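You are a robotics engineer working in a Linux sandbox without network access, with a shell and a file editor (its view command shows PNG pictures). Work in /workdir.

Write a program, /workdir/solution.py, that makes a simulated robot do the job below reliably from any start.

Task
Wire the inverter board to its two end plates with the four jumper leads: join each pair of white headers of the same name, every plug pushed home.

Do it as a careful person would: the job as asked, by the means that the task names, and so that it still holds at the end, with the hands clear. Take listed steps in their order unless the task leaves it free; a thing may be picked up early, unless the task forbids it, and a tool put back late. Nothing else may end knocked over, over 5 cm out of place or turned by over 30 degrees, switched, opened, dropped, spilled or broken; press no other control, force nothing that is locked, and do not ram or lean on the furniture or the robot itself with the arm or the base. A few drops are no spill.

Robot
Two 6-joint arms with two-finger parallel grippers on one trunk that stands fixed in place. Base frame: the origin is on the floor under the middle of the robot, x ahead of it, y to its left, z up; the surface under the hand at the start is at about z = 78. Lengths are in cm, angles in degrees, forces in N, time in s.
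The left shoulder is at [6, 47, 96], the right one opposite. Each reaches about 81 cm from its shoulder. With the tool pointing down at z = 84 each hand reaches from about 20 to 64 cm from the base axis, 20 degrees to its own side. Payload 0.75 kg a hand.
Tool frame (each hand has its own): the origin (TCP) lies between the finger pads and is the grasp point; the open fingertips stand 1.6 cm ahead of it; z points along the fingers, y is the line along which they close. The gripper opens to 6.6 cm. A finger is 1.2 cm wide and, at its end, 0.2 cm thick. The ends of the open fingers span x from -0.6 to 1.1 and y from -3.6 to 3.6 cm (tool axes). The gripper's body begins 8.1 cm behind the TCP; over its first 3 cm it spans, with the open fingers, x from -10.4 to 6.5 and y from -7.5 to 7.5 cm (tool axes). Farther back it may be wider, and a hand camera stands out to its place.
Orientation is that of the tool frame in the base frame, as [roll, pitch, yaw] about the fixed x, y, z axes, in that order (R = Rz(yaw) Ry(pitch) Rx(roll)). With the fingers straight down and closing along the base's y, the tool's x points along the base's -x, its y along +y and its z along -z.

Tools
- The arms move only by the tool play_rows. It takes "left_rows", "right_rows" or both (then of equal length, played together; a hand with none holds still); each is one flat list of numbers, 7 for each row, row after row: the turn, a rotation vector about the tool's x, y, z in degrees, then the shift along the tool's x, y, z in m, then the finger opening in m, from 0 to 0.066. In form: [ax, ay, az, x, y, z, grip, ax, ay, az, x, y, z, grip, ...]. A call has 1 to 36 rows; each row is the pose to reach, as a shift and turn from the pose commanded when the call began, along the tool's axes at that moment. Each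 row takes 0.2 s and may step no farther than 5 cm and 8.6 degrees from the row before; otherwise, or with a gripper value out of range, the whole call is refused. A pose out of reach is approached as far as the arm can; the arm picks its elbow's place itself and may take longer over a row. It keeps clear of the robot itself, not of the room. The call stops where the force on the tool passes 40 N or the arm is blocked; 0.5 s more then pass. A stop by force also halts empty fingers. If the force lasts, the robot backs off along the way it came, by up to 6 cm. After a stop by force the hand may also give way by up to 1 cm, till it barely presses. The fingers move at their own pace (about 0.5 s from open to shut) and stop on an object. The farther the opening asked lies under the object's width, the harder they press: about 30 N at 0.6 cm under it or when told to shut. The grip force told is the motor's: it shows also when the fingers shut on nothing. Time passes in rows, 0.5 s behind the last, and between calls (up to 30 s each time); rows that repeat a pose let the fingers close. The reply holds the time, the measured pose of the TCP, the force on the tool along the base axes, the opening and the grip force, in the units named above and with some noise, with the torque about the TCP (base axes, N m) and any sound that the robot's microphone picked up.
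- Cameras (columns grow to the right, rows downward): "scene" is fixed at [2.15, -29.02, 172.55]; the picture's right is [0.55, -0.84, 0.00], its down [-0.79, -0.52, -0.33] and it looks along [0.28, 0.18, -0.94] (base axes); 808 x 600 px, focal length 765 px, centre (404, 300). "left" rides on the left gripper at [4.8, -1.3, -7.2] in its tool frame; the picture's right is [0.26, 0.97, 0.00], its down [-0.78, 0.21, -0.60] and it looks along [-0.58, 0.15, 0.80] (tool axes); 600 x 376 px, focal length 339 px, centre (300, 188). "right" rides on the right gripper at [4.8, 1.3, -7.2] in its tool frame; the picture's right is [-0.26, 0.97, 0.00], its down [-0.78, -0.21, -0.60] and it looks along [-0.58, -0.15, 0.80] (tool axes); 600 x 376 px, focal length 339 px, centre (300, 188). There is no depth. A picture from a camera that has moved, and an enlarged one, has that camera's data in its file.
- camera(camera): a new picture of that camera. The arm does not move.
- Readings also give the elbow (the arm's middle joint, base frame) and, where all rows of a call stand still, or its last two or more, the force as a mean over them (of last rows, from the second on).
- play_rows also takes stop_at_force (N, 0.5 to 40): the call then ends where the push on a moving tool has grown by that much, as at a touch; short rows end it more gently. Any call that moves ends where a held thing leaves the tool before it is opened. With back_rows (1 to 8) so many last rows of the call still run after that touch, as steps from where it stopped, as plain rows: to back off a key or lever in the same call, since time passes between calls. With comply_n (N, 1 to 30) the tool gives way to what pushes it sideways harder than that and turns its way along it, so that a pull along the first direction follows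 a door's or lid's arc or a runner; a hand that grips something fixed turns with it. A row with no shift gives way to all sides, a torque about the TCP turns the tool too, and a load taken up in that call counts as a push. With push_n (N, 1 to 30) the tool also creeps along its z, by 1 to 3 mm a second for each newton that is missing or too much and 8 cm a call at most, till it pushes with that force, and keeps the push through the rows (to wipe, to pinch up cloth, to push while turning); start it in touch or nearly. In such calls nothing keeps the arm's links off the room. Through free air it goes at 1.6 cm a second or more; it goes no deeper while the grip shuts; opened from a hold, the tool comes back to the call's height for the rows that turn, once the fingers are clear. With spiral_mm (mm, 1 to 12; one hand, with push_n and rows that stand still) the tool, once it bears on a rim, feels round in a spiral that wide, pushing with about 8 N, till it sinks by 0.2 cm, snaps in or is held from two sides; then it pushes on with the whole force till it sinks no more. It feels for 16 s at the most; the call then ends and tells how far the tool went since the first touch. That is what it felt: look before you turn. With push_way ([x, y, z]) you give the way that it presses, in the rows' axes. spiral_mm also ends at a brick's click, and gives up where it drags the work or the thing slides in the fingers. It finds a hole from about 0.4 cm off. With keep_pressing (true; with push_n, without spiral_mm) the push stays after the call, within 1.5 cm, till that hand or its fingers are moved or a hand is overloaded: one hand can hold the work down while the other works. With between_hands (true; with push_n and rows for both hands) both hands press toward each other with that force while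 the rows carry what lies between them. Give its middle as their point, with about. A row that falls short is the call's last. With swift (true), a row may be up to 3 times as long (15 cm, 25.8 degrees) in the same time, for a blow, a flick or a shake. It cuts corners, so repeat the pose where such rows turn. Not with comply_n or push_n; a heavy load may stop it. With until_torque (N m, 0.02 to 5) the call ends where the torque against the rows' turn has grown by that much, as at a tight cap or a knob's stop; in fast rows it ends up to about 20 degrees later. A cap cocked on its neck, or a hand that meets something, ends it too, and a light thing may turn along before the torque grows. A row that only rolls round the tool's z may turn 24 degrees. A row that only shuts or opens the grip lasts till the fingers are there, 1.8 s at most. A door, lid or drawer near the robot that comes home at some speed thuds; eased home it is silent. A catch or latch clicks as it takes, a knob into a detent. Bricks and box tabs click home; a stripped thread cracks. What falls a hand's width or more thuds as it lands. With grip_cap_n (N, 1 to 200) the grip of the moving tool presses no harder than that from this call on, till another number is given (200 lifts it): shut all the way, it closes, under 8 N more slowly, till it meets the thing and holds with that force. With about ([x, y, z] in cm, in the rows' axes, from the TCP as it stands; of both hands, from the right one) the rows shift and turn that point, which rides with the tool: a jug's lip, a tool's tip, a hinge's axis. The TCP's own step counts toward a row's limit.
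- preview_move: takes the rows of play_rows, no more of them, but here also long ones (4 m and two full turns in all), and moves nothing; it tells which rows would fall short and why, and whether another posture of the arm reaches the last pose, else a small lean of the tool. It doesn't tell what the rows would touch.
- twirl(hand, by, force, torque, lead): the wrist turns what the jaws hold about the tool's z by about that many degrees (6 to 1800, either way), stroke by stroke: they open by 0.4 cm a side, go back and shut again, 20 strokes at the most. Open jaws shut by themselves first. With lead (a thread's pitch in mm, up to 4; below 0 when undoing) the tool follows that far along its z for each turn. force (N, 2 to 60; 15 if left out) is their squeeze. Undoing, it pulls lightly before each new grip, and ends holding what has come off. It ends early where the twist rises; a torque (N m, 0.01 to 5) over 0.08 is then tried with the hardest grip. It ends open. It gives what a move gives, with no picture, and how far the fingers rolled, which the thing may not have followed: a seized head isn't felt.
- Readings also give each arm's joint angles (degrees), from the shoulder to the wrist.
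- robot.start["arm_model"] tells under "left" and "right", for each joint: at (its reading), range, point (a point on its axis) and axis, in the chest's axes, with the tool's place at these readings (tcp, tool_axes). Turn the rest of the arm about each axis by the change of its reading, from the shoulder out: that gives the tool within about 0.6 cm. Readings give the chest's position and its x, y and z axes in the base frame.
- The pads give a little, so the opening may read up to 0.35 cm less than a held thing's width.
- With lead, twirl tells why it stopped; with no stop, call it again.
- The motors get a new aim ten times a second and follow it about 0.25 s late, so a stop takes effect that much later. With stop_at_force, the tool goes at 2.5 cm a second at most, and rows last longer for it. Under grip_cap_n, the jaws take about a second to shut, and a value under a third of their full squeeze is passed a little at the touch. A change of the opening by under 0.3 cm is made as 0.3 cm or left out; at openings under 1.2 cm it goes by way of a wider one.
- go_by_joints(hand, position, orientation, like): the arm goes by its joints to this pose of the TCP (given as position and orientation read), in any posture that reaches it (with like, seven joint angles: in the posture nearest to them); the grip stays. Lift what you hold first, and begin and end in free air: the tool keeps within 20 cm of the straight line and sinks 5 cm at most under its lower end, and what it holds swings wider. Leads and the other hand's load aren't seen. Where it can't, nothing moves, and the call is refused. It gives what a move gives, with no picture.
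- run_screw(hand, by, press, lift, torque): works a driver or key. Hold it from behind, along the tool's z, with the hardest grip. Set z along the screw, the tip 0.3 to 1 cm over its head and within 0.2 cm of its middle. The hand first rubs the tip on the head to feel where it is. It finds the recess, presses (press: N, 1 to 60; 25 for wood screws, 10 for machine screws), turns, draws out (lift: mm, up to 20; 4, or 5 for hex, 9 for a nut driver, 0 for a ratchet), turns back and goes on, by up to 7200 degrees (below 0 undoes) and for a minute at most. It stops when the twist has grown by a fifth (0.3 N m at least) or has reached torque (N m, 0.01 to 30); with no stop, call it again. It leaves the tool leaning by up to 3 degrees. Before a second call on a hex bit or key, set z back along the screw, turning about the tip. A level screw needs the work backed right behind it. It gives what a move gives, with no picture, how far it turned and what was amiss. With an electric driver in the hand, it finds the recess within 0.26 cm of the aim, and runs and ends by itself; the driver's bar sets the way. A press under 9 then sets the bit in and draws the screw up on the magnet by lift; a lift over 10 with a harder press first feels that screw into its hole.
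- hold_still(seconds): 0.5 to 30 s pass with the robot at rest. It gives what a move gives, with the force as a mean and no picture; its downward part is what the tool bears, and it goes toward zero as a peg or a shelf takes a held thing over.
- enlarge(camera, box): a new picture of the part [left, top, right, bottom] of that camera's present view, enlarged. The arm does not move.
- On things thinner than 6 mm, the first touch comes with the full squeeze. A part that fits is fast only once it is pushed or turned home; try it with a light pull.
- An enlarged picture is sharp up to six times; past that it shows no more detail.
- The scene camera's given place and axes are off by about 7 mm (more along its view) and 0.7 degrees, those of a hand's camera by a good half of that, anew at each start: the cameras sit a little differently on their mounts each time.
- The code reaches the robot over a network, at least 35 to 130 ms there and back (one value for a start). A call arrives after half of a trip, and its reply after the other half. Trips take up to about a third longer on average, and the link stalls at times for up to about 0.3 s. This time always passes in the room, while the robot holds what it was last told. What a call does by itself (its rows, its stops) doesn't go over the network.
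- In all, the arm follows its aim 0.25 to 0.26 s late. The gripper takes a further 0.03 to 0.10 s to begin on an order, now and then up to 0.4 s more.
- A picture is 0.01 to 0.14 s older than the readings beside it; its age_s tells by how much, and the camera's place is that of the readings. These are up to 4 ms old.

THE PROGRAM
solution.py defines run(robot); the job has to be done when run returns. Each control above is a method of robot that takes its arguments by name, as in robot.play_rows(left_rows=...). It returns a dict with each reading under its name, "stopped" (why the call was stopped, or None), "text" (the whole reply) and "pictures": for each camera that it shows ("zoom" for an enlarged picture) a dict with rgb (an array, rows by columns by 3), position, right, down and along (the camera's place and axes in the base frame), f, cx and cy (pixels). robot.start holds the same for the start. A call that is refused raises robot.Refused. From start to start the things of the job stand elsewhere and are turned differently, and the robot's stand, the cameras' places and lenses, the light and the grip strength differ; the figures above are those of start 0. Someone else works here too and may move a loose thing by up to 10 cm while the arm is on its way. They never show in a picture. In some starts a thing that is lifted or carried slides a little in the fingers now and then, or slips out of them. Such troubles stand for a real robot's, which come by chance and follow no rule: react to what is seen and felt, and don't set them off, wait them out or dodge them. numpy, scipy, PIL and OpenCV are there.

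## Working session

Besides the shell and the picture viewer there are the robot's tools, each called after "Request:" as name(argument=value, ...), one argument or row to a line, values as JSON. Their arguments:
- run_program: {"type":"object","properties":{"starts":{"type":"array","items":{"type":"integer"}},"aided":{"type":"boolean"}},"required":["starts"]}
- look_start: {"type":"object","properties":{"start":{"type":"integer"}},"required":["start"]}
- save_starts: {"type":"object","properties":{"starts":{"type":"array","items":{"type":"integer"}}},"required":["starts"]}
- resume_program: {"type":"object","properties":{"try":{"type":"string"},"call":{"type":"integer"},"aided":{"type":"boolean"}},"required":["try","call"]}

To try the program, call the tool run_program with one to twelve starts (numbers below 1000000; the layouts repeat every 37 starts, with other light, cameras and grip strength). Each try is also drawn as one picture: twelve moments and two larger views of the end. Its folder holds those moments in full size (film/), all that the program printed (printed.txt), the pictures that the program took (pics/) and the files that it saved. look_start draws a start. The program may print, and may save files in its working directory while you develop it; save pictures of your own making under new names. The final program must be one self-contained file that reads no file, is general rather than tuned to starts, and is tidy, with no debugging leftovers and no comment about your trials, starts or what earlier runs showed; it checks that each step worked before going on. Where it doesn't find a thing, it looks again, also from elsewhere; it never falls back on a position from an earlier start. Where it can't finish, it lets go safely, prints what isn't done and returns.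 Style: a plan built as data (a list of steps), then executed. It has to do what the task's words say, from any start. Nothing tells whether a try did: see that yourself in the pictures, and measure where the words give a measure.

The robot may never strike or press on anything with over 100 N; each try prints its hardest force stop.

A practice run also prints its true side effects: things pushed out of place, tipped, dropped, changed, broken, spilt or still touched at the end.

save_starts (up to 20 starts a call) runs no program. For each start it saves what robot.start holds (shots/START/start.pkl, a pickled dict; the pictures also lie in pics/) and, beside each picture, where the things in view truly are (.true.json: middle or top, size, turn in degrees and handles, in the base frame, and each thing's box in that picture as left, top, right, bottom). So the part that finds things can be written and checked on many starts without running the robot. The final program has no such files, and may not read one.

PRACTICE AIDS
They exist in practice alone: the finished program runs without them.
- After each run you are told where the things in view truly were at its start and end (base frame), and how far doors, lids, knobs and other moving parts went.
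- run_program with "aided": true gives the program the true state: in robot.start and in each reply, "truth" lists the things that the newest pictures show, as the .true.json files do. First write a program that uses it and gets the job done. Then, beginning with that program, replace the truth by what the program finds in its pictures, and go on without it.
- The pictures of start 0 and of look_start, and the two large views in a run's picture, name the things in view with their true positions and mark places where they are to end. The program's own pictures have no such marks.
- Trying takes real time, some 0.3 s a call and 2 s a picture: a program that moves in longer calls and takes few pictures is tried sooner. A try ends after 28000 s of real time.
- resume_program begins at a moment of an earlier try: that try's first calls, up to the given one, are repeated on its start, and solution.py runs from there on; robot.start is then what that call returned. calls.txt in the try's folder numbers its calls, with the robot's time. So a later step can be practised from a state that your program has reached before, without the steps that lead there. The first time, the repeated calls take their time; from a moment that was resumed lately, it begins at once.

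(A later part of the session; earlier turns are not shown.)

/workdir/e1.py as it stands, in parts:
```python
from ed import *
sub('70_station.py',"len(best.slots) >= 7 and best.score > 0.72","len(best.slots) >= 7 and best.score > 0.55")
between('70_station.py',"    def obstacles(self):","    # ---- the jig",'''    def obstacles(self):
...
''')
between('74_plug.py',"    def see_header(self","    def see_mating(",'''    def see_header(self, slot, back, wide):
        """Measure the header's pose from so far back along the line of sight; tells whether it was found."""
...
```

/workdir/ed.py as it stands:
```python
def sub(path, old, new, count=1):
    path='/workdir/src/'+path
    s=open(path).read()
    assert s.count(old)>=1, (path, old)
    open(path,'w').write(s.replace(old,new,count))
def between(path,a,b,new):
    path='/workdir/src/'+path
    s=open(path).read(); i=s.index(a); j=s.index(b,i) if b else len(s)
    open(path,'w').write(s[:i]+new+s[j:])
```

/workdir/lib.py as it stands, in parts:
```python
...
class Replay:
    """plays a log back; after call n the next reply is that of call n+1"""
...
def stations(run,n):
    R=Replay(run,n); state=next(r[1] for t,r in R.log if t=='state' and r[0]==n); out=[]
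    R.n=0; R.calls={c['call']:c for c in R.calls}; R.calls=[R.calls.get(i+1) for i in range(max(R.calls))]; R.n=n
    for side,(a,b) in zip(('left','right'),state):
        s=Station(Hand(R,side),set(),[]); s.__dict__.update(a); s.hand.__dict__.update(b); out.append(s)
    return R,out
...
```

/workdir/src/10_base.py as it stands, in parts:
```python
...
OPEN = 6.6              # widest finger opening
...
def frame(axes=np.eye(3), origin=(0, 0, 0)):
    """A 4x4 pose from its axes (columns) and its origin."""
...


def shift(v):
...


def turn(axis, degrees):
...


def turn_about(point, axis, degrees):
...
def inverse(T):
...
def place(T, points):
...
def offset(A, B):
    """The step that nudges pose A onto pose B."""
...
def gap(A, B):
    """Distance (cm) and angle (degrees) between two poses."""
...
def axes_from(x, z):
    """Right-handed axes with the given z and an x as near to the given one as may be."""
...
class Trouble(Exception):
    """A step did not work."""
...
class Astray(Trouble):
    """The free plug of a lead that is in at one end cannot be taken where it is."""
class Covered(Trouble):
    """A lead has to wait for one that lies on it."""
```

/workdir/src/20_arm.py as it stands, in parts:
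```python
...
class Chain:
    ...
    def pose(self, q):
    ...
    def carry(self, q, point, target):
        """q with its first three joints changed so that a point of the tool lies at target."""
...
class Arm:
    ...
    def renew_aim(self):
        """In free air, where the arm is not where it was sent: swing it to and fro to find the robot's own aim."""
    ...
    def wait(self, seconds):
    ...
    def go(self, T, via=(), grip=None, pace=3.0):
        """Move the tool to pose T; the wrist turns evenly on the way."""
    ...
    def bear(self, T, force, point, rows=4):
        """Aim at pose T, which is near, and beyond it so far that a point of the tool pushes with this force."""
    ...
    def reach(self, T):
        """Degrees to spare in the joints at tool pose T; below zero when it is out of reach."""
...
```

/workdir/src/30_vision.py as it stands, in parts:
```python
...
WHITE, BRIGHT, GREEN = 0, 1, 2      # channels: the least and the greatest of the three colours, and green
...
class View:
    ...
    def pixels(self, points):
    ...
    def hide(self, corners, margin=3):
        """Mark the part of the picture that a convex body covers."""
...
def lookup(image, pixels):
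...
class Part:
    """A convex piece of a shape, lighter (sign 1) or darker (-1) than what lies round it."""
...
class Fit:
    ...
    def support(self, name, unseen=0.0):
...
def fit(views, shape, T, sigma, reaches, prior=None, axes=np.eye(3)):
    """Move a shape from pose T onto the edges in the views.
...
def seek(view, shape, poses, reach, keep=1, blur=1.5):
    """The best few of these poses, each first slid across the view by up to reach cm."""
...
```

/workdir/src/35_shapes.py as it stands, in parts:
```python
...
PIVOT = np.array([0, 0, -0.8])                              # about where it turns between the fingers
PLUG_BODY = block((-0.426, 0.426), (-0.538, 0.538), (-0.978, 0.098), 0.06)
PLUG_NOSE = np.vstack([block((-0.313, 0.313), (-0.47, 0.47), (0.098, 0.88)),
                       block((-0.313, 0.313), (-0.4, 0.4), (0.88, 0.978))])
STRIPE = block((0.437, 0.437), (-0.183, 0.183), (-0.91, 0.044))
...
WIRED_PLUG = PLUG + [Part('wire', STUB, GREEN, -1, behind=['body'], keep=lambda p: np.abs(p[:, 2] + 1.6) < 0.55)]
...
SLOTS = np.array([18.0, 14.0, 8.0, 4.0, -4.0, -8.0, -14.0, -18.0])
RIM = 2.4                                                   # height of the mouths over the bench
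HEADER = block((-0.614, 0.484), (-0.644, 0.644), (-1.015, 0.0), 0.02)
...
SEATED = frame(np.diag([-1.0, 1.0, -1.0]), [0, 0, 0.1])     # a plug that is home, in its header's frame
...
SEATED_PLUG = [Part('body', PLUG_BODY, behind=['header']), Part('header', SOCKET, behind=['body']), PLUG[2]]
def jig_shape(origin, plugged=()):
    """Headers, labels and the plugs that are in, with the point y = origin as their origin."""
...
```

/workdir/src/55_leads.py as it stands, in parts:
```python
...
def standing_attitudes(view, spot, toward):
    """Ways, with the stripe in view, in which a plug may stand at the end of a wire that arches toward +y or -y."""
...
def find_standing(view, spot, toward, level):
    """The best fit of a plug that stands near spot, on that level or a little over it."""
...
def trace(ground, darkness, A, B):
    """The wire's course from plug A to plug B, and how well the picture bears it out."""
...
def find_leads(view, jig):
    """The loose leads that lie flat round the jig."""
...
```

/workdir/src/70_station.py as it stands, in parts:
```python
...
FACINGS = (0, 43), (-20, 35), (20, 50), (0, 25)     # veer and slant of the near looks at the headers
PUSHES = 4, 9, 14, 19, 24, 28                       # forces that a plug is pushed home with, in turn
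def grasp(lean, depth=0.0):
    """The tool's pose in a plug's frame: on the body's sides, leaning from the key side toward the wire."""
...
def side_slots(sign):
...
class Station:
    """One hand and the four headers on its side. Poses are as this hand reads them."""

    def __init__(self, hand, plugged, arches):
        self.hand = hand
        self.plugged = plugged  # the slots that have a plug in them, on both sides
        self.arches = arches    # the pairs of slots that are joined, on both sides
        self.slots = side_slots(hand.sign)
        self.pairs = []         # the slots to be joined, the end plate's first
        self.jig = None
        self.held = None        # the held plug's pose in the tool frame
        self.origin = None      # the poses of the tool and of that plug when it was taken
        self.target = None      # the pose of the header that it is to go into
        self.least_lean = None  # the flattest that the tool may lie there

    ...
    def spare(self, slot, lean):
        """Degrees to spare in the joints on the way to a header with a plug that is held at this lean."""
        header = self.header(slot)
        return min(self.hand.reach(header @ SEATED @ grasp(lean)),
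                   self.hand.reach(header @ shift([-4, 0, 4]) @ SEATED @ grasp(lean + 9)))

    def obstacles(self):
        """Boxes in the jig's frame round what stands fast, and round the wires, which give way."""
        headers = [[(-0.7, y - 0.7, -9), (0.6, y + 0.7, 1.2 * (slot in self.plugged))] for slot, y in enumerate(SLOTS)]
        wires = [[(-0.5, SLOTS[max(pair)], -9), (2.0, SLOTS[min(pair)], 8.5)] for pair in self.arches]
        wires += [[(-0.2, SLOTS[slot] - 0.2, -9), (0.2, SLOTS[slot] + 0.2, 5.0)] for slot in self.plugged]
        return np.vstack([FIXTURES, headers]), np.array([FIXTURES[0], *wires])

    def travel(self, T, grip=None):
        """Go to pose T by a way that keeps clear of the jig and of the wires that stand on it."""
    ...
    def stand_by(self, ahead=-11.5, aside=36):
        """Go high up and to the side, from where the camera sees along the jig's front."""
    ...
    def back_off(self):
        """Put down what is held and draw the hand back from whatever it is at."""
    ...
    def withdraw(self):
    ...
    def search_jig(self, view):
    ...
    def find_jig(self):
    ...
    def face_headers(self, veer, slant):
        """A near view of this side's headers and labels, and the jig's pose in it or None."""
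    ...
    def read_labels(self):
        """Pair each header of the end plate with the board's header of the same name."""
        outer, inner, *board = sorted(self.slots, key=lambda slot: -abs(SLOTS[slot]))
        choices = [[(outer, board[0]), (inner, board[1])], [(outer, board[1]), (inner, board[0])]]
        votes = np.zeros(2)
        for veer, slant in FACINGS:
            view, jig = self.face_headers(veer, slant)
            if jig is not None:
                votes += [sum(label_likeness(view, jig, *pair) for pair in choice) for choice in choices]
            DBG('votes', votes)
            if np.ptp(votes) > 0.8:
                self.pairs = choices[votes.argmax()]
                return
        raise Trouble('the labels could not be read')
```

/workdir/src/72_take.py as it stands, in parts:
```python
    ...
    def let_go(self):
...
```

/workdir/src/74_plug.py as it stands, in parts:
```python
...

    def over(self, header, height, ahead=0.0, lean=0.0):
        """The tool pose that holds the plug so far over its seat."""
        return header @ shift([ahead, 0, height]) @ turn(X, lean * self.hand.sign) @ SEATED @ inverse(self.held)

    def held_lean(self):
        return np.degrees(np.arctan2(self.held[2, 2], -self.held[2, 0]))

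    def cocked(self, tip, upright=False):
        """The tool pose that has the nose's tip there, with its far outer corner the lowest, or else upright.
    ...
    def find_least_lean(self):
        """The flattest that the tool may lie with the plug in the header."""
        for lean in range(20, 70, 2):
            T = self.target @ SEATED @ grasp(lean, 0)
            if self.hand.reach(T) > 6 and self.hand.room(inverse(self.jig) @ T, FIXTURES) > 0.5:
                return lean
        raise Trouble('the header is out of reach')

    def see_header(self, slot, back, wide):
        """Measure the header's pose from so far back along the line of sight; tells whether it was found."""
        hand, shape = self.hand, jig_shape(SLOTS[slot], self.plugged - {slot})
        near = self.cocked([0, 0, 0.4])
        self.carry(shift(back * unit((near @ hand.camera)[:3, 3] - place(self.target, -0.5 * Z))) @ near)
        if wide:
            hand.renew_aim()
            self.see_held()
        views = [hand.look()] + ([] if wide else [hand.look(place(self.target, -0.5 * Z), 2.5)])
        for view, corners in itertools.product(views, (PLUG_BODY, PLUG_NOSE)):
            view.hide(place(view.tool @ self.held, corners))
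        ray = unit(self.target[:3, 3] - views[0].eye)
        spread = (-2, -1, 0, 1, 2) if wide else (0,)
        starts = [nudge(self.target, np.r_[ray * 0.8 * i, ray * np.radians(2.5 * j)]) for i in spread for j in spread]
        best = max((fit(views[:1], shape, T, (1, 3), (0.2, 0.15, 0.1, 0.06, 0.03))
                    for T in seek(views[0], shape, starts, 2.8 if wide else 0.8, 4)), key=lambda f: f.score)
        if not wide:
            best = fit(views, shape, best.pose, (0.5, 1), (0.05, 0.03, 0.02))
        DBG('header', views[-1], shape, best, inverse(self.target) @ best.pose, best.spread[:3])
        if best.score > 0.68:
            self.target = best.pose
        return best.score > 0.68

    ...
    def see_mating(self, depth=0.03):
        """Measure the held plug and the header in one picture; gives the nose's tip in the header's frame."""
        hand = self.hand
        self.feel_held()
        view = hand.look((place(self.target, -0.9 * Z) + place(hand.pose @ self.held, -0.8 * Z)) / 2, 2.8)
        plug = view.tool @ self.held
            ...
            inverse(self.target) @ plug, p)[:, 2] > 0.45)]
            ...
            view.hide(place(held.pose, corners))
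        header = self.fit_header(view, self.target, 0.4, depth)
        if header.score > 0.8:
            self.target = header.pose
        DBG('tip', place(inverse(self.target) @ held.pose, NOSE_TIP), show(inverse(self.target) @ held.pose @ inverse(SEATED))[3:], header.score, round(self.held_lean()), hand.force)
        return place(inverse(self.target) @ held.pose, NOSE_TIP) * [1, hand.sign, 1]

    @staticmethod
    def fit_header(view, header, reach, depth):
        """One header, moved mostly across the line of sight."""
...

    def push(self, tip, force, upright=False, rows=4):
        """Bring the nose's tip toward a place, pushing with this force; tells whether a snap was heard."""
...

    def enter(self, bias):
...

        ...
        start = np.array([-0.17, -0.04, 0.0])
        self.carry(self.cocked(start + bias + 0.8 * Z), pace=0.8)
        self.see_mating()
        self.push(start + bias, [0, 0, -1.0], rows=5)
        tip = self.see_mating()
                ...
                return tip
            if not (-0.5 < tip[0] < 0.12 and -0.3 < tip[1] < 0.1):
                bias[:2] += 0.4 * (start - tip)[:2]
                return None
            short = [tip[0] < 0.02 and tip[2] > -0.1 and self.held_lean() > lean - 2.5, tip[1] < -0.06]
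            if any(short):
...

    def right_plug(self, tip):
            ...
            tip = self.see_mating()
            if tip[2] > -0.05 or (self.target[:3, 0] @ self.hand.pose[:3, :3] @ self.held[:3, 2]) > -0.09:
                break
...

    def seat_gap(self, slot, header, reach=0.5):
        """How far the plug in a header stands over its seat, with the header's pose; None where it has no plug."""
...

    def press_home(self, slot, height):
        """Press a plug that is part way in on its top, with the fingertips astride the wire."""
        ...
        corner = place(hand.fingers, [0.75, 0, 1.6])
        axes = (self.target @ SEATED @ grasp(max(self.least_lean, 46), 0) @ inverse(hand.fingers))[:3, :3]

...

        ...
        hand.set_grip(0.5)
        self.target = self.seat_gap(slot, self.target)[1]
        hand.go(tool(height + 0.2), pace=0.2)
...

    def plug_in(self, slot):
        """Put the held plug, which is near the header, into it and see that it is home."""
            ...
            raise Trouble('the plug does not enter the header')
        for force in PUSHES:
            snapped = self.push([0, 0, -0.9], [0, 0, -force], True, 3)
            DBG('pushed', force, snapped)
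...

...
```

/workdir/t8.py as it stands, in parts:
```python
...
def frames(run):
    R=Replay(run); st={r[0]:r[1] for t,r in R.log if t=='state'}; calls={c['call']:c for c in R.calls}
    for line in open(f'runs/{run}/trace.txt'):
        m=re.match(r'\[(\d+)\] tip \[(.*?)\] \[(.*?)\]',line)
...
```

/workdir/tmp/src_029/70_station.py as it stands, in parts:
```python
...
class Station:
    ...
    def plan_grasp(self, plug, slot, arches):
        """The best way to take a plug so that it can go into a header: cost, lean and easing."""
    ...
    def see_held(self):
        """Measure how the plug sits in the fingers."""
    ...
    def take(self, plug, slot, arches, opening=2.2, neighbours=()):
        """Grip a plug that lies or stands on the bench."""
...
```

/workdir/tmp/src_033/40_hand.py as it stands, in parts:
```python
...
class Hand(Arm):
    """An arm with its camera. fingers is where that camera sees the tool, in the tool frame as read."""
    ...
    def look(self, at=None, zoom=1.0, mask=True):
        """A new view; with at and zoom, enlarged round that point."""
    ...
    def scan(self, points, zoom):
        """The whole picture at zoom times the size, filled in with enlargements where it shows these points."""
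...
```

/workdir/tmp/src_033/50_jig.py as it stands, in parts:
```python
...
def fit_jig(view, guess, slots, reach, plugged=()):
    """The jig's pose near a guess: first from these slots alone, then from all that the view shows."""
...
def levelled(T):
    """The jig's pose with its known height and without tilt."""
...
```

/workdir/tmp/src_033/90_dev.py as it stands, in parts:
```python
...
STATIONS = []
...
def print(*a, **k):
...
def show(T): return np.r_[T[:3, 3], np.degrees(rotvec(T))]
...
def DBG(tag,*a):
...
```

```bash
cd /workdir && cat > e4.py <<'E'
from ed import *
f='70_station.py'
sub(f,'''    def __init__(self, hand, plugged, arches):
        self.hand = hand
        self.plugged = plugged  # the slots that have a plug in them, on both sides
        self.arches = arches    # the pairs of slots that are joined, on both sides
        self.slots = side_slots(hand.sign)
        self.pairs = []         # the slots to be joined, the end plate's first
''','''    def __init__(self, hand, pairs, plugged):
        self.hand = hand
        self.pairs = pairs      # for each side, the pairs of slots to be joined, with the end plate's first
        self.plugged = plugged  # for each slot that has a plug in it, on either side, whether that is home
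        self.slots = side_slots(hand.sign)
''')
sub(f,"8.5)] for pair in self.arches]","8.5)]\n                 for pairs in self.pairs.values() for pair in pairs if set(pair) <= set(self.plugged)]")
sub(f,"self.pairs = choices[votes.argmax()]","self.pairs[self.hand.side] = choices[votes.argmax()]")
f='74_plug.py'
between(f,"    def over(self","    def held_lean",'')
sub(f,"SEATED @ grasp(lean, 0)","SEATED @ grasp(lean)")
sub(f,"grasp(max(self.least_lean, 46), 0)","grasp(max(self.find_least_lean(), 46))")
sub(f,"self.plugged - {slot})","self.plugged)")
sub(f,'''        if wide:
            hand.renew_aim()
            self.see_held()''','''        if hand.unsure:
            hand.renew_aim()
        if wide:
            self.see_held()''')
sub(f,'''        header = self.fit_header(view, self.target, 0.4, depth)
        if header.score > 0.8:
            self.target = header.pose
''','''        header = self.fit_header(view, self.target, 0.4, (0.3, 0.3, depth), 0.2)
        if header.score < 0.85:
            header = max(header, self.fit_header(view, self.target, 1.2, (1, 1, 0.2), 2), key=lambda f: f.score)
        if header.score > 0.75:
            self.target = header.pose
''')
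between(f,"    def fit_header(","    def push(",'''    def fit_header(view, header, reach, *sigma):
        """One header, moved mostly across the line of sight."""
        shape = [Part('header', HEADER)]
        return fit([view], shape, seek(view, shape, [header], reach)[0], sigma, (0.08, 0.05, 0.03, 0.02),
                   prior=header, axes=axes_from(Y, header[:3, 3] - view.eye))

    def held_tilt(self):
        """Degrees by which the held plug's top leans away from the robot."""
        return -np.degrees(self.target[:3, 0] @ self.hand.pose[:3, :3] @ self.held[:3, 2])

''')
sub(f,'''        self.carry(self.cocked(start + bias + 0.8 * Z), pace=0.8)
        self.see_mating()
''','''        for height in 0.8, 0.6, 0.6, 0.6:
            self.carry(self.cocked(start + bias + height * Z), pace=0.8)
            miss = np.abs(self.see_mating() - start - bias)[:2].max()
            if miss < 0.2:
                break
        if miss > 0.55:
            raise Astray('the wire holds the plug back')
''')
sub(f,'''            if not (-0.5 < tip[0] < 0.12 and -0.3 < tip[1] < 0.1):
                bias[:2] += 0.4 * (start - tip)[:2]
                return None
''','''            if not (-0.5 < tip[0] < (0.12 if tip[2] < 0.05 else -0.06) and -0.3 < tip[1] < (0.25 if force < 1 else 0.1)):
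                bias[:2] += 0.4 * (start - tip)[:2] * (force < 1)
                return None
''')
sub(f,"if tip[2] > -0.05 or (self.target[:3, 0] @ self.hand.pose[:3, :3] @ self.held[:3, 2]) > -0.09:","if tip[2] > -0.05 or self.held_tilt() < 5:")
between(f,"    def seat_gap(","    def press_home(",'''    def push_in(self):
        """Push the plug home, with the tool's slope kept and the plug drawn upright."""
        self.least_lean, snapped = max(self.least_lean, self.held_lean() - 2), False
        for force in PUSHES:
            snapped |= self.push([0, 0, -0.9], [-np.clip(0.5 * self.held_tilt(), -2, 3), 0, -force], True, 3)
            depth = -self.see_mating(0.005)[2]
            DBG('pushed', force, snapped)
            if depth > 0.83 and (snapped or force > 15):
                break

    def see_seat(self, header, reach):
        """How far the plug in a header stands over its seat, or None where there is none; and the header's pose."""
        hand, found = self.hand, []
        distance = gap(hand.pose @ hand.camera, header)[0]
        view = hand.look(header[:3, 3], float(np.clip(0.3 * distance / max(reach, 1), 1.5, 6)))
        for height in np.arange(0, 0.95, 0.1):
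            T = shift(height * Z) @ SEATED
            shape = [Part('header', HEADER, behind=['body']), Part('body', place(T, PLUG_BODY), behind=['header']),
                     Part('stripe', place(T, STRIPE), sign=-1, facing=-X)]
            start = seek(view, shape, [header], reach)[0]
            found.append((fit([view], shape, start, (0.5, 4), (0.12, 0.08, 0.05, 0.03, 0.02)), height, shape))
        best, height, shape = max(found, key=lambda entry: entry[0].score)
        face = np.array([[(0.43, y, z) for z in np.linspace(-0.7, -0.15, 5)] for y in (0, -0.34, 0.34)])
        shades = lookup(view.channels[GREEN], view.pixels(place(best.pose @ shift(height * Z) @ SEATED, face))).mean(1)
        DBG('seat', view, shape, best, inverse(header) @ best.pose, height, [f[0].score for f in found[:4]], list(shades))
        if best.score > 0.6 and shades[0] < 0.92 * shades[1:].min():
            return height, best.pose
        return None, header

''')
sub(f,"def press_home(self, slot, height):","def press_home(self, height):")
sub(f,"self.target = self.seat_gap(slot, self.target)[1]","self.target = self.see_seat(self.target, 0.6)[1]")
between(f,"        for force in PUSHES:\n            snapped = self.push",None,'''        self.push_in()
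        self.plugged[slot] = False
        self.let_go()
        self.jig = levelled(self.target) @ shift(-SLOTS[slot] * Y)
        self.seat(slot)

    def seat(self, slot):
        """With the hand before the header: see that its plug is home, and press it home if it is not."""
        hand, presses, misses = self.hand, 0, 0
        while True:
            height, self.target = self.see_seat(self.target, 0.6 + misses)
            if height is None and misses < 2:
                misses += 1
                hand.go(shift(Z) @ hand.pose @ shift(-1.5 * Z), pace=1.0)
            elif height is not None and height > 0.15 and presses < 2:
                presses += 1
                self.press_home(height)
            else:
                break
        hand.go(hand.pose @ shift(-2.5 * Z), pace=1.5)
        if height is None:
            del self.plugged[slot]
            raise Trouble('the plug has not stayed in the header')
        self.plugged[slot] = height < 0.15

    def revisit(self, slot):
        """Go to a header whose plug may not be home, and see to it."""
        self.target = self.header(slot)
        self.travel(self.target @ SEATED @ grasp(46) @ shift(-5 * Z), 2.0)
        self.target = self.see_seat(self.target, 3.0)[1]
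        self.seat(slot)

    def inspect(self):
        """Look along this side's headers; gives the slots whose plugs are not seen to be home."""
        for veer, slant in FACINGS:
            jig = self.face_headers(veer, slant)[1]
            if jig is not None:
                heights = {slot: self.see_seat(jig @ shift(SLOTS[slot] * Y), 0.6)[0] for slot in self.slots if slot in self.plugged}
                return [slot for slot, height in heights.items() if height is None or height > 0.15]
        raise Trouble('the headers are not where they were seen')

    def pull_out(self, slot):
        """Take a plug out of its header again."""
        hand = self.hand
        self.jig = levelled(self.take(self.header(slot) @ SEATED, 2.0, slot, SEATED_PLUG) @ inverse(SEATED)) @ shift(-SLOTS[slot] * Y)
        tool, flat = hand.pose, self.header(slot) @ frame(axes_from(Z, hand.sign * Y), [-8, 6 * hand.sign, 0.5 - RIM])
        self.origin = flat @ grasp(40) @ inverse(hand.fingers), flat
        for force in PUSHES:
            hand.bear(shift(0.6 * Z) @ tool, force * Z, place(self.held, PIVOT), 3)
            DBG('pulled', force, offset(tool, hand.pose)[:3], hand.width)
            if hand.pose[2, 3] - tool[2, 3] > 0.7:
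                break
        else:
            self.let_go()
            raise Trouble('the plug does not come out')
        self.carry(shift(3 * Z) @ tool)
        del self.plugged[slot]
        self.see_held()
''')
E
python3 e4.py
cat > src/76_ends.py <<'E'

    # ---- the two ends of a lead

    def see_leads(self, *standpoint):
        """The loose leads, in the jig's frame."""
        self.stand_by(*standpoint)
        area = place(self.jig, list(itertools.product(range(-16, 3, 2), range(-38, 39, 2), [-RIM])))
        view = self.hand.scan(area, 3)
        found = fit_jig(view, self.jig, self.slots, 3.0, self.plugged)
        DBG('jig', view, jig_shape(0, self.plugged), found, found.pose)
        jig = found.pose if len(found.slots) >= 5 else self.search_jig(view)
        if jig is None:
            raise Trouble('the jig was not found')
        return find_leads(view, jig)

    def better_place(self, plug, others, slot):
        """The best place to drag a lead to by this plug, for taking it from there: cost and pose."""
        options = [(np.inf, None)]
        for veer, far in itertools.product((-20, 0, 20), (6, 10, 14, 18)):
            T = turn_about(plug[:3, 3], Z, veer) @ plug @ shift(far * Z)
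            if -14 < T[0, 3] < -4.5 and abs(T[1, 3]) < 31:
                crowded = max(0, 2.4 - np.linalg.norm(others - T[:2, 3], axis=1).min())
                options.append((self.plan_grasp(self.jig @ T, 2.2, slot)[0] + 0.04 * far + abs(veer) / 40 + 3 * crowded, T))
        return min(options, key=lambda option: option[0])

    def choose_plug(self, leads, slot, count):
        """The best plug to begin with, if it can be of the count leads that lie farthest to this side.

        Gives its lead, its pose, the opening that fits round it, and where it has to be dragged first, if at all.
        """
        sign, options = self.hand.sign, []
        for rank, lead in enumerate(sorted(leads, key=lambda lead: -sign * lead.wire[:, 1].mean())):
            others = np.vstack([other.course for other in leads if other is not lead] + [[[99, 99]]])
            apart = np.linalg.norm(lead.course[:, None] - others, axis=2).min(1)
            for plug in lead.plugs:
                free = np.linalg.norm(others - place(plug, -0.6 * Z)[:2], axis=1).min()
                opening = float(np.clip(2 * free - 1.0, 1.6, 2.2))
                crossing = np.linalg.norm(lead.course[apart < 0.35] - plug[:2, 3], axis=1).min(initial=30)
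                cost = (10 * bool(lead.under) + 4 * max(0, 1.7 - free) + 8 / (crossing + 3) + 3 * (plug[1, 2] * sign < 0)
                        - 0.03 * plug[0, 3] + 30 * (plug[2, 0] < 0.7) + 25 * (rank >= count))
                direct = self.plan_grasp(self.jig @ plug, opening, slot)[0]
                options.append((cost + direct, lead, plug, opening, None))
                if direct > 2 and rank < count:
                    there, T = self.better_place(plug, others, slot)
                    options.append((cost + 1 + there + self.plan_grasp(self.jig @ plug, opening)[0], lead, plug, opening, T))
        DBG('options', [(round(float(o[0]), 2), o[2][:2, 3], o[4] is not None) for o in options if o[0] < 25])
        cost, *choice = min(options, key=lambda option: option[0], default=[np.inf])
        if cost == np.inf:
            raise Trouble('no loose lead was found within reach')
        return choice

    def drag(self, plug, T):
        """Draw the lead that is held by this plug along the bench, till the plug is at T; both in the jig's frame."""
        hand = self.hand
        tool = self.jig @ T @ inverse(self.jig @ plug) @ hand.pose
        self.carry(shift(1.5 * Z) @ hand.pose)
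        self.carry(shift(1.5 * Z) @ tool, pace=1.5)
        self.carry(shift(0.4 * Z) @ tool)
        self.let_go()

    def stand_lead(self, slot, other, height):
        """Hold the lead up before its header, leaning toward the other one, and lower it till its far plug stands."""
        hand, header, toward = self.hand, self.header(slot), np.sign(SLOTS[other] - SLOTS[slot])

        def over(height, lean):
            return header @ shift([-7, 0, height]) @ turn(X, -lean * toward) @ SEATED @ inverse(self.held)

        lean = next((lean for lean in (25, 18, 12) if hand.reach(over(13, lean)) > 3), 6)
        height = next((h for h in range(height, 13, -2) if hand.reach(over(h, lean)) > 3), 13)
        tip = place(hand.pose, hand.TIP)
        out = np.array([min(tip[0], header[0, 3] - 9), tip[1], tip[2] + 1])
        self.carry(over(height, lean), [out, [out[0], out[1], header[2, 3] + height]], pace=2.0)
        if height > 13:
            hand.wait(1.0)
            self.carry(over(13, lean))
        hand.renew_aim()
        hand.wait(1.0)
        self.carry(over(6, 0.6 * lean))
        DBG('truth')

    def first_end(self, slot, other, count, standpoint, patient):
        """Take a loose lead, stand its far plug in front of the jig and put its near plug into the header."""
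        for _ in range(4):
            leads = self.see_leads(*standpoint)
            lead, plug, opening, better = self.choose_plug(leads, slot, count)
            if lead.under and patient:
                raise Covered('a lead of the other side lies on top')
            neighbours = [self.jig @ T for each in leads for T in each.plugs if 0.5 < gap(T, plug)[0] < 8]
            self.take(self.jig @ plug, opening, slot if better is None else None, WIRED_PLUG, neighbours)
            if better is None:
                break
            self.drag(plug, better)
        else:
            raise Trouble('the lead does not come within reach')
        self.see_held()
        self.carry(shift(2 * Z) @ self.hand.pose)
        self.stand_lead(slot, other, 13 if plug[1, 2] * self.hand.sign > 0.5 else 21)
        self.plug_in(slot)

    def stand_again(self, slot, other):
        """Draw a lead's first plug, so that its far plug can be stood anew, and put it in again."""
        self.pull_out(slot)
        self.carry(shift(12 * Z) @ self.hand.pose, pace=1.5)
        self.stand_lead(slot, other, 21)
        self.plug_in(slot)

    def find_free_end(self, slot, first):
        """The pose of the plug at the other end of the wire that rises from header first toward this slot."""
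        hand, toward = self.hand, np.sign(SLOTS[slot] - SLOTS[first])
        expected = np.array([-3.8, SLOTS[first] + 13.3 * toward, 1 - RIM])
        for veer, slant, distance in ((20, 50, 19), (0, 40, 24), (45, 45, 24), (-15, 58, 24), (60, 30, 28)):
            vantage = hand.vantage(place(self.jig, expected), place(turn(Z, -veer * hand.sign), X), slant, distance)
            if hand.reach(vantage) < 3:
                continue
            self.travel(vantage, OPEN)
            view = hand.look()
            seen = fit_jig(view, self.jig, side_slots(SLOTS[first]), 3.0, self.plugged)
            DBG('jig', view, jig_shape(0, self.plugged), seen, seen.pose, seen.slots)
            jig = seen.pose if len(seen.slots) >= 3 and seen.score > 0.5 else self.jig
            for full in self.plugged:
                view.hide(place(jig @ shift(SLOTS[full] * Y) @ SEATED, np.vstack([PLUG_BODY, PLUG_NOSE])))
            middle, spots = place(jig, expected), []
            for T in seek(view, WIRED_PLUG, [frame(axes, middle) for axes in standing_attitudes(view, middle, toward)], 6, 150, 0.8):
                if len(spots) < 3 and all(np.linalg.norm(T[:3, 3] - spot) > 1.2 for spot in spots):
                    spots.append(T[:3, 3])
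            for spot in spots:
                near = hand.look(spot, 3.5)
                found = find_standing(near, spot, toward, middle[2] - 1)
                if found is None:
                    continue
                plug = inverse(jig) @ found.pose
                DBG('ends', near, [found], plug[:3, 3])
                if found.score > 0.68 and found.support('stripe') > 0.6 and plug[2, 2] < -0.2 and plug[0, 3] < -2:
                    return self.jig @ plug
        raise Astray("the lead's free plug was not found before the jig")

    def second_end(self, slot, first):
        """Put the free plug of the lead that is in header first into this one."""
        plug = self.find_free_end(slot, first)
        if self.plan_grasp(plug, 2.1, slot)[0] == np.inf:
            raise Astray("the lead's free plug is out of reach")
        self.jig = shift(offset(plug, self.take(plug, 2.1, slot))[:3]) @ self.jig
        self.see_held()
        self.carry(shift(3 * Z) @ self.hand.pose)
        self.plug_in(slot)
E
cat > src/80_plan.py <<'E'


# ---------------------------------------------------------------- the job

SIDES = 'left', 'right'
ROUNDS = 2      # runs through the plan
TRIES = 3       # at one step in each round
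STANDPOINTS = (-11.5, 36), (-14, 27), (-9, 42), (-7, 20)        # for the look at the leads, in the jig's frame

# Each step: what is done, on which side, and for which of that side's two leads.
PLAN = [('survey', 'left'), ('survey', 'right'),
        ('first_end', 'left', 0), ('second_end', 'left', 0), ('first_end', 'left', 1), ('second_end', 'left', 1),
        ('first_end', 'right', 0), ('second_end', 'right', 0), ('first_end', 'right', 1), ('second_end', 'right', 1),
        ('inspect', 'right'), ('inspect', 'left')]


class Job:
    """The steps of the plan. Each does only what is still missing, with one hand while the other keeps clear."""

    def __init__(self, robot):
        self.pairs, self.plugged = {}, {}
        self.stations = {side: Station(Hand(robot, side), self.pairs, self.plugged) for side in SIDES}
        self.busy = list(self.stations.values())    # the hands that have not drawn back
        self.round = 0
        self.troubles = []                          # of the present step

    def turn_to(self, station):
        for other in self.busy:
            if other is not station:
                other.withdraw()
        self.busy = [station] if station else []
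        return station

    def nearest(self, slot):
        """The hand to work at a header: that of its side, unless the other reaches it much better."""
        own, other = sorted(self.stations.values(), key=lambda station: slot not in station.slots)
        spare = [-1 if station.jig is None else max(station.spare(slot, 33), station.spare(slot, 44)) for station in (own, other)]
        return other if spare[0] < min(12, spare[1] - 5) else own

    def survey(self, side):
        if side not in self.pairs:
            station = self.turn_to(self.stations[side])
            station.find_jig()
            station.read_labels()

    def first_end(self, side, number):
        begun = [any(slot in self.plugged for slot in pair) for pair in self.pairs[side]]
        if not begun[number]:
            standpoint = STANDPOINTS[(self.round + len(self.troubles)) % len(STANDPOINTS)]
            self.turn_to(self.stations[side]).first_end(*self.pairs[side][number], begun.count(False), standpoint, self.round == 0)

    def second_end(self, side, number):
        self.first_end(side, number)
        first, slot = sorted(self.pairs[side][number], key=lambda slot: slot not in self.plugged)
        if slot not in self.plugged:
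            if self.troubles and (isinstance(self.troubles[-1], Astray) or len(self.troubles) == 2):
                self.turn_to(self.nearest(first)).stand_again(first, slot)
            self.turn_to(self.nearest(slot)).second_end(slot, first)

    def inspect(self, side):
        for slot in self.turn_to(self.stations[side]).inspect():
            self.turn_to(self.nearest(slot)).revisit(slot)

    def attempt(self, action, *what):
        """Do one step, beginning it afresh after a trouble; tells whether it is done."""
        self.troubles = []
        while len(self.troubles) < TRIES and not any(isinstance(trouble, Covered) for trouble in self.troubles):
            try:
                for station in self.busy * bool(self.troubles):
                    station.back_off()
                getattr(self, action)(*what)
                return True
            except Trouble as trouble:
                print(f'{action} {what}: {trouble}')
                DBG('TROUBLE', str(trouble))
                self.troubles.append(trouble)
        self.turn_to(None)
        return False

    def undone(self):
        unread = [f'the headers on the {side} were not told apart' for side in SIDES if side not in self.pairs]
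        return unread + [f'header {slot + 1} from the left has no plug that is home'
                         for slot in range(len(SLOTS)) if not self.plugged.get(slot)]


def run(robot):
    job = Job(robot)
    STATIONS.extend(job.stations.values())
    for job.round in range(ROUNDS):
        held_up = set()
        for action, side, *number in PLAN:
            if side not in held_up and not job.attempt(action, side, *number):
                held_up.add(side)
        if not job.undone():
            break
    job.turn_to(None)
    for text in job.undone():
        print('not done:', text)
E
python3 - <<'E'
from ed import *
between('90_dev.py',"    plugged = state[0][0]","class Spy",'''    job = Job(robot); job.pairs.update(state[0][0]['pairs']); job.plugged.update(state[0][0]['plugged'])
    for s, (a, b) in zip(job.stations.values(), state):
        s.__dict__.update({k: v for k, v in a.items() if k not in ('pairs', 'plugged')}); s.hand.__dict__.update(b); s.hand.reply = now; STATIONS.append(s)
    return job
''')
E
sed -i 's/Station(Hand(R,side),set(),\[\])/Station(Hand(R,side),{},{})/' lib.py
./build.sh; python3 -c "import solution"
cat > t11.py <<'E'
from lib import *
import builtins
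for run in sorted(glob.glob('runs/035_*'))[:6]:
    run=run[5:]; calls=[int(l[1:l.index(']')]) for l in open(f'runs/{run}/trace.txt') if '] seat' in l]
    R=Replay(run); st={r[0]:r[1] for t,r in R.log if t=='state'}
    for n in calls:
        c=R.calls[n-1]; side=c['args']['camera']; a,b=st[n-1][side=='right']
        s=Station(Hand(R,side),{},{}); s.__dict__.update(a); s.hand.__dict__.update(b); R.n=n-1
        out=[]
        globals()['DBG']=lambda tag,view,shape,best,T,h,sc,sh: builtins.print(run,n,round(h,1),np.round(sc,2),np.round(sh),show(T))
        s.see_seat(s.target,0.6)
E
python3 t11.py
```

```text
(no output)
```

```bash
cd /workdir && ls && wc -l src/*.py && cat build.sh && cat exp.py && cat src/90_dev.py
```

```text
an1.py
an2.py
an3.py
build.sh
cal.py
calfing.py
calhead.py
calplug.py
e1.py
e2.py
e3.py
e4.py
ed.py
exp.py
exp_full.py
expl.py
ins.py
ins2.py
kin.py
layouts.py
lib.py
lib0.py
mkenter.sh
mont.py
pics
plotlay.py
proto.py
res.py
runs
shots
show.py
solution.py
src
start0
t1.py
t10.py
t11.py
t2.py
t3.py
t4.py
t5.py
t6.py
t7.py
t8.py
t_jig.py
t_leads.py
tmp
tr.sh
   86 src/10_base.py
  215 src/20_arm.py
  236 src/30_vision.py
   59 src/35_shapes.py
   77 src/40_hand.py
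   75 src/50_jig.py
  171 src/55_leads.py
  147 src/70_station.py
  139 src/72_take.py
  278 src/74_plug.py
  145 src/76_ends.py
   98 src/80_plan.py
  101 src/90_dev.py
 1827 total
#!/bin/bash
cd /workdir; cat src/[1-8]*.py src/90_dev.py ${1:-exp.py} > solution.py
run = dev(run)


# ================= dev only
import pickle, time, traceback
np.set_printoptions(precision=2, suppress=True, linewidth=200)
LOG = []
def note(tag, **kw): LOG.append((tag, kw))
STATIONS = []
def snapshot():
    import copy
    return copy.deepcopy([({k: v for k, v in s.__dict__.items() if k not in ('hand',)},
                           {k: v for k, v in s.hand.__dict__.items() if k not in ('robot', 'chain', 'reply')}) for s in STATIONS])
def restore(robot, run, call):
    """stations as they stood just before call+1 of that run"""
    log = pickle.load(open(f'/workdir/runs/{run}/log.pkl', 'rb'))
    state = next(r[1] for t, r in log if t == 'state' and r[0] == call)
    now = robot.start; robot.start = log[0][1]; LOG[0] = log[0]; robot.n = call
    job = Job(robot); job.pairs.update(state[0][0]['pairs']); job.plugged.update(state[0][0]['plugged'])
    for s, (a, b) in zip(job.stations.values(), state):
        s.__dict__.update({k: v for k, v in a.items() if k not in ('pairs', 'plugged')}); s.hand.__dict__.update(b); s.hand.reply = now; STATIONS.append(s)
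    return job
class Spy:
    def __init__(s, robot):
        s._r = robot; s.start = robot.start; s.Refused = robot.Refused; s.n = 0; s.tag = ''
        LOG.append(('start', dict(robot.start)))
    def __getattr__(s, name):
        f = getattr(s._r, name)
        def call(**kw):
            LOG.append(('state', (s.n, snapshot())))
            r = f(**kw); s.n += 1
            d = {k: v for k, v in r.items() if k != 'truth'}
            d['call'] = s.n; d['name'] = name; d['args'] = {k: v for k, v in kw.items()}
            if 'truth' in r: d['truth'] = [t for t in r['truth'] if 'jumper' in t['name']]
            if 'pictures' in d: d['pictures'] = {c: {**p, 'rgb': cv2.imencode('.jpg', np.asarray(p['rgb'], np.uint8)[:, :, ::-1], [cv2.IMWRITE_JPEG_QUALITY, 96])[1]} for c, p in d['pictures'].items()}
            LOG.append((s.tag or name, d))
            return r
        return call
import builtins
TRACE = []
def print(*a, **k):
    import io; b = io.StringIO(); builtins.print(*a, file=b, **k); TRACE.append(b.getvalue())
    if ROBOT[0] is None or LOUD[0] or not b.getvalue().startswith('['): builtins.print(*a, **k)
LOUD = [False]
def dev(body):
    def run(robot):
        spy = Spy(robot); ROBOT[0] = spy
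        try:
            body(spy)
        except Exception:
            print('at call', spy.n, ''.join(l for l in traceback.format_exc().splitlines(True) if '^^' not in l and '~~' not in l)[-500:])
        finally:
            open('trace.txt', 'w').write(''.join(TRACE))
            pickle.dump(LOG, open('log.pkl', 'wb'))
    return run
def tool(d, u, a):
    a = np.radians(a); z = -np.cos(a) * u + np.sin(a) * d; x = np.sin(a) * u + np.cos(a) * d
    return np.c_[x, np.cross(z, x), z]
def draw(view, items, name=None):
    im = view.rgb[:, :, ::-1].clip(0,255).astype(np.uint8).copy()
    im[view.hidden > 0] = im[view.hidden > 0] * 0.7 + np.array([60, 0, 0])
    for shape, T in items:
        o = Outline(view, shape, T); d = o.measure(2.5)
        for u, e in zip(o.pixels, d):
            cv2.circle(im, (int((u[0] - 0.5) * 8), int((u[1] - 0.5) * 8)), 6, (255, 0, 255) if abs(e) < 1.2 else (0, 255, 255), -1, cv2.LINE_AA, 3)
    if name:
        draw.n = getattr(draw, 'n', 0) + 1
        cv2.imwrite(f'dbg_{draw.n:03d}_{name}.png', im)
    return im
def show(T): return np.r_[T[:3, 3], np.degrees(rotvec(T))]
def showstep(s): return np.r_[s[:3], np.degrees(s[3:6])]

def extra(r): return [l[:90] for l in r['text'].split('\n') if not l.startswith(('left','right','chest','clock'))]
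def drawleads(v,J,leads,fits,k=16):
    g=Ground(v,J,(-20,4),(-38,38),0.3); im=lookup(v.rgb,g.pixels)[::-1,::-1,::-1].clip(0,255).astype(np.uint8).copy(); im[~g.seen[::-1,::-1]]//=3
    P=lambda p:(int((38-p[1])*k),int((4-p[0])*k))
    for n,l in enumerate(leads):
        col=[(255,255,0),(255,0,255),(0,255,255),(255,128,0),(0,255,0)][n%5]
        for p in l.wire[::3]: cv2.circle(im,P(p),1,col,-1)
        for T in l.plugs: cv2.arrowedLine(im,P(place(T,-Z)),P(place(T,Z*1.6)),col if T[2,0]>0.7 else (0,0,255),1,tipLength=0.2)
        cv2.putText(im,f'{n}:{l.merit:.2f} u{[leads.index(o) for o in l.under]}',P(l.wire[10+15*(n%4)]+[0.5,0]),0,0.5,col,1)
    for f in fits: cv2.putText(im,f'{f.score:.2f}',P(place(inverse(J),f.pose[:3,3])+[-1.6,1,0]),0,0.4,(255,255,255),1)
    return im
ROBOT=[None]
def DBG(tag,*a):
    r=ROBOT[0]
    if r is None: return
    n=r.n; pre=f'[{n}] {tag}'
    def save(im): cv2.imwrite(f'dbg_{n:03d}_{tag}.jpg',im,[cv2.IMWRITE_JPEG_QUALITY,88])
    if tag=='truth':
        if 'truth' in r.start:
            t=r.camera(camera='scene')['truth']
            print(pre,[(x['centre'],x['yaw'],x['tilt']) for x in t if x['name']=='white jumper plug' and 4<x['tilt']<80])
    elif tag=='leads':
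        save(drawleads(*a)); print(pre,len(a[3]),[(np.round(l.wire[38]),len(l.plugs),round(float(l.merit),2),len(l.under)) for l in a[2]])
    elif tag=='ends':
        save(draw(a[0],[(WIRED_PLUG,f.pose) for f in a[1]])); print(pre,[(f.pose[:3,3],f.pose[:3,2],f.pose[:3,0],round(float(f.score),2)) for f in a[1]],*a[2:])
    elif a and isinstance(a[0],View):
        view,shape,f,T=a[:4]; save(draw(view,[(shape,f.pose)]))
        if tag=='mating' and np.abs(show(T)/[.05,.05,.05,2,2,2]).max()<1 and f.score>0.8: return
        print(pre,f'{f.score:.2f}',show(T),*[np.round(x,2) for x in a[4:]])
    else: print(pre,*[np.round(x,2) if isinstance(x,(float,list)) and not (isinstance(x,list) and (not x or not np.isscalar(x[0]) or isinstance(x[0],str))) else x for x in a])
```

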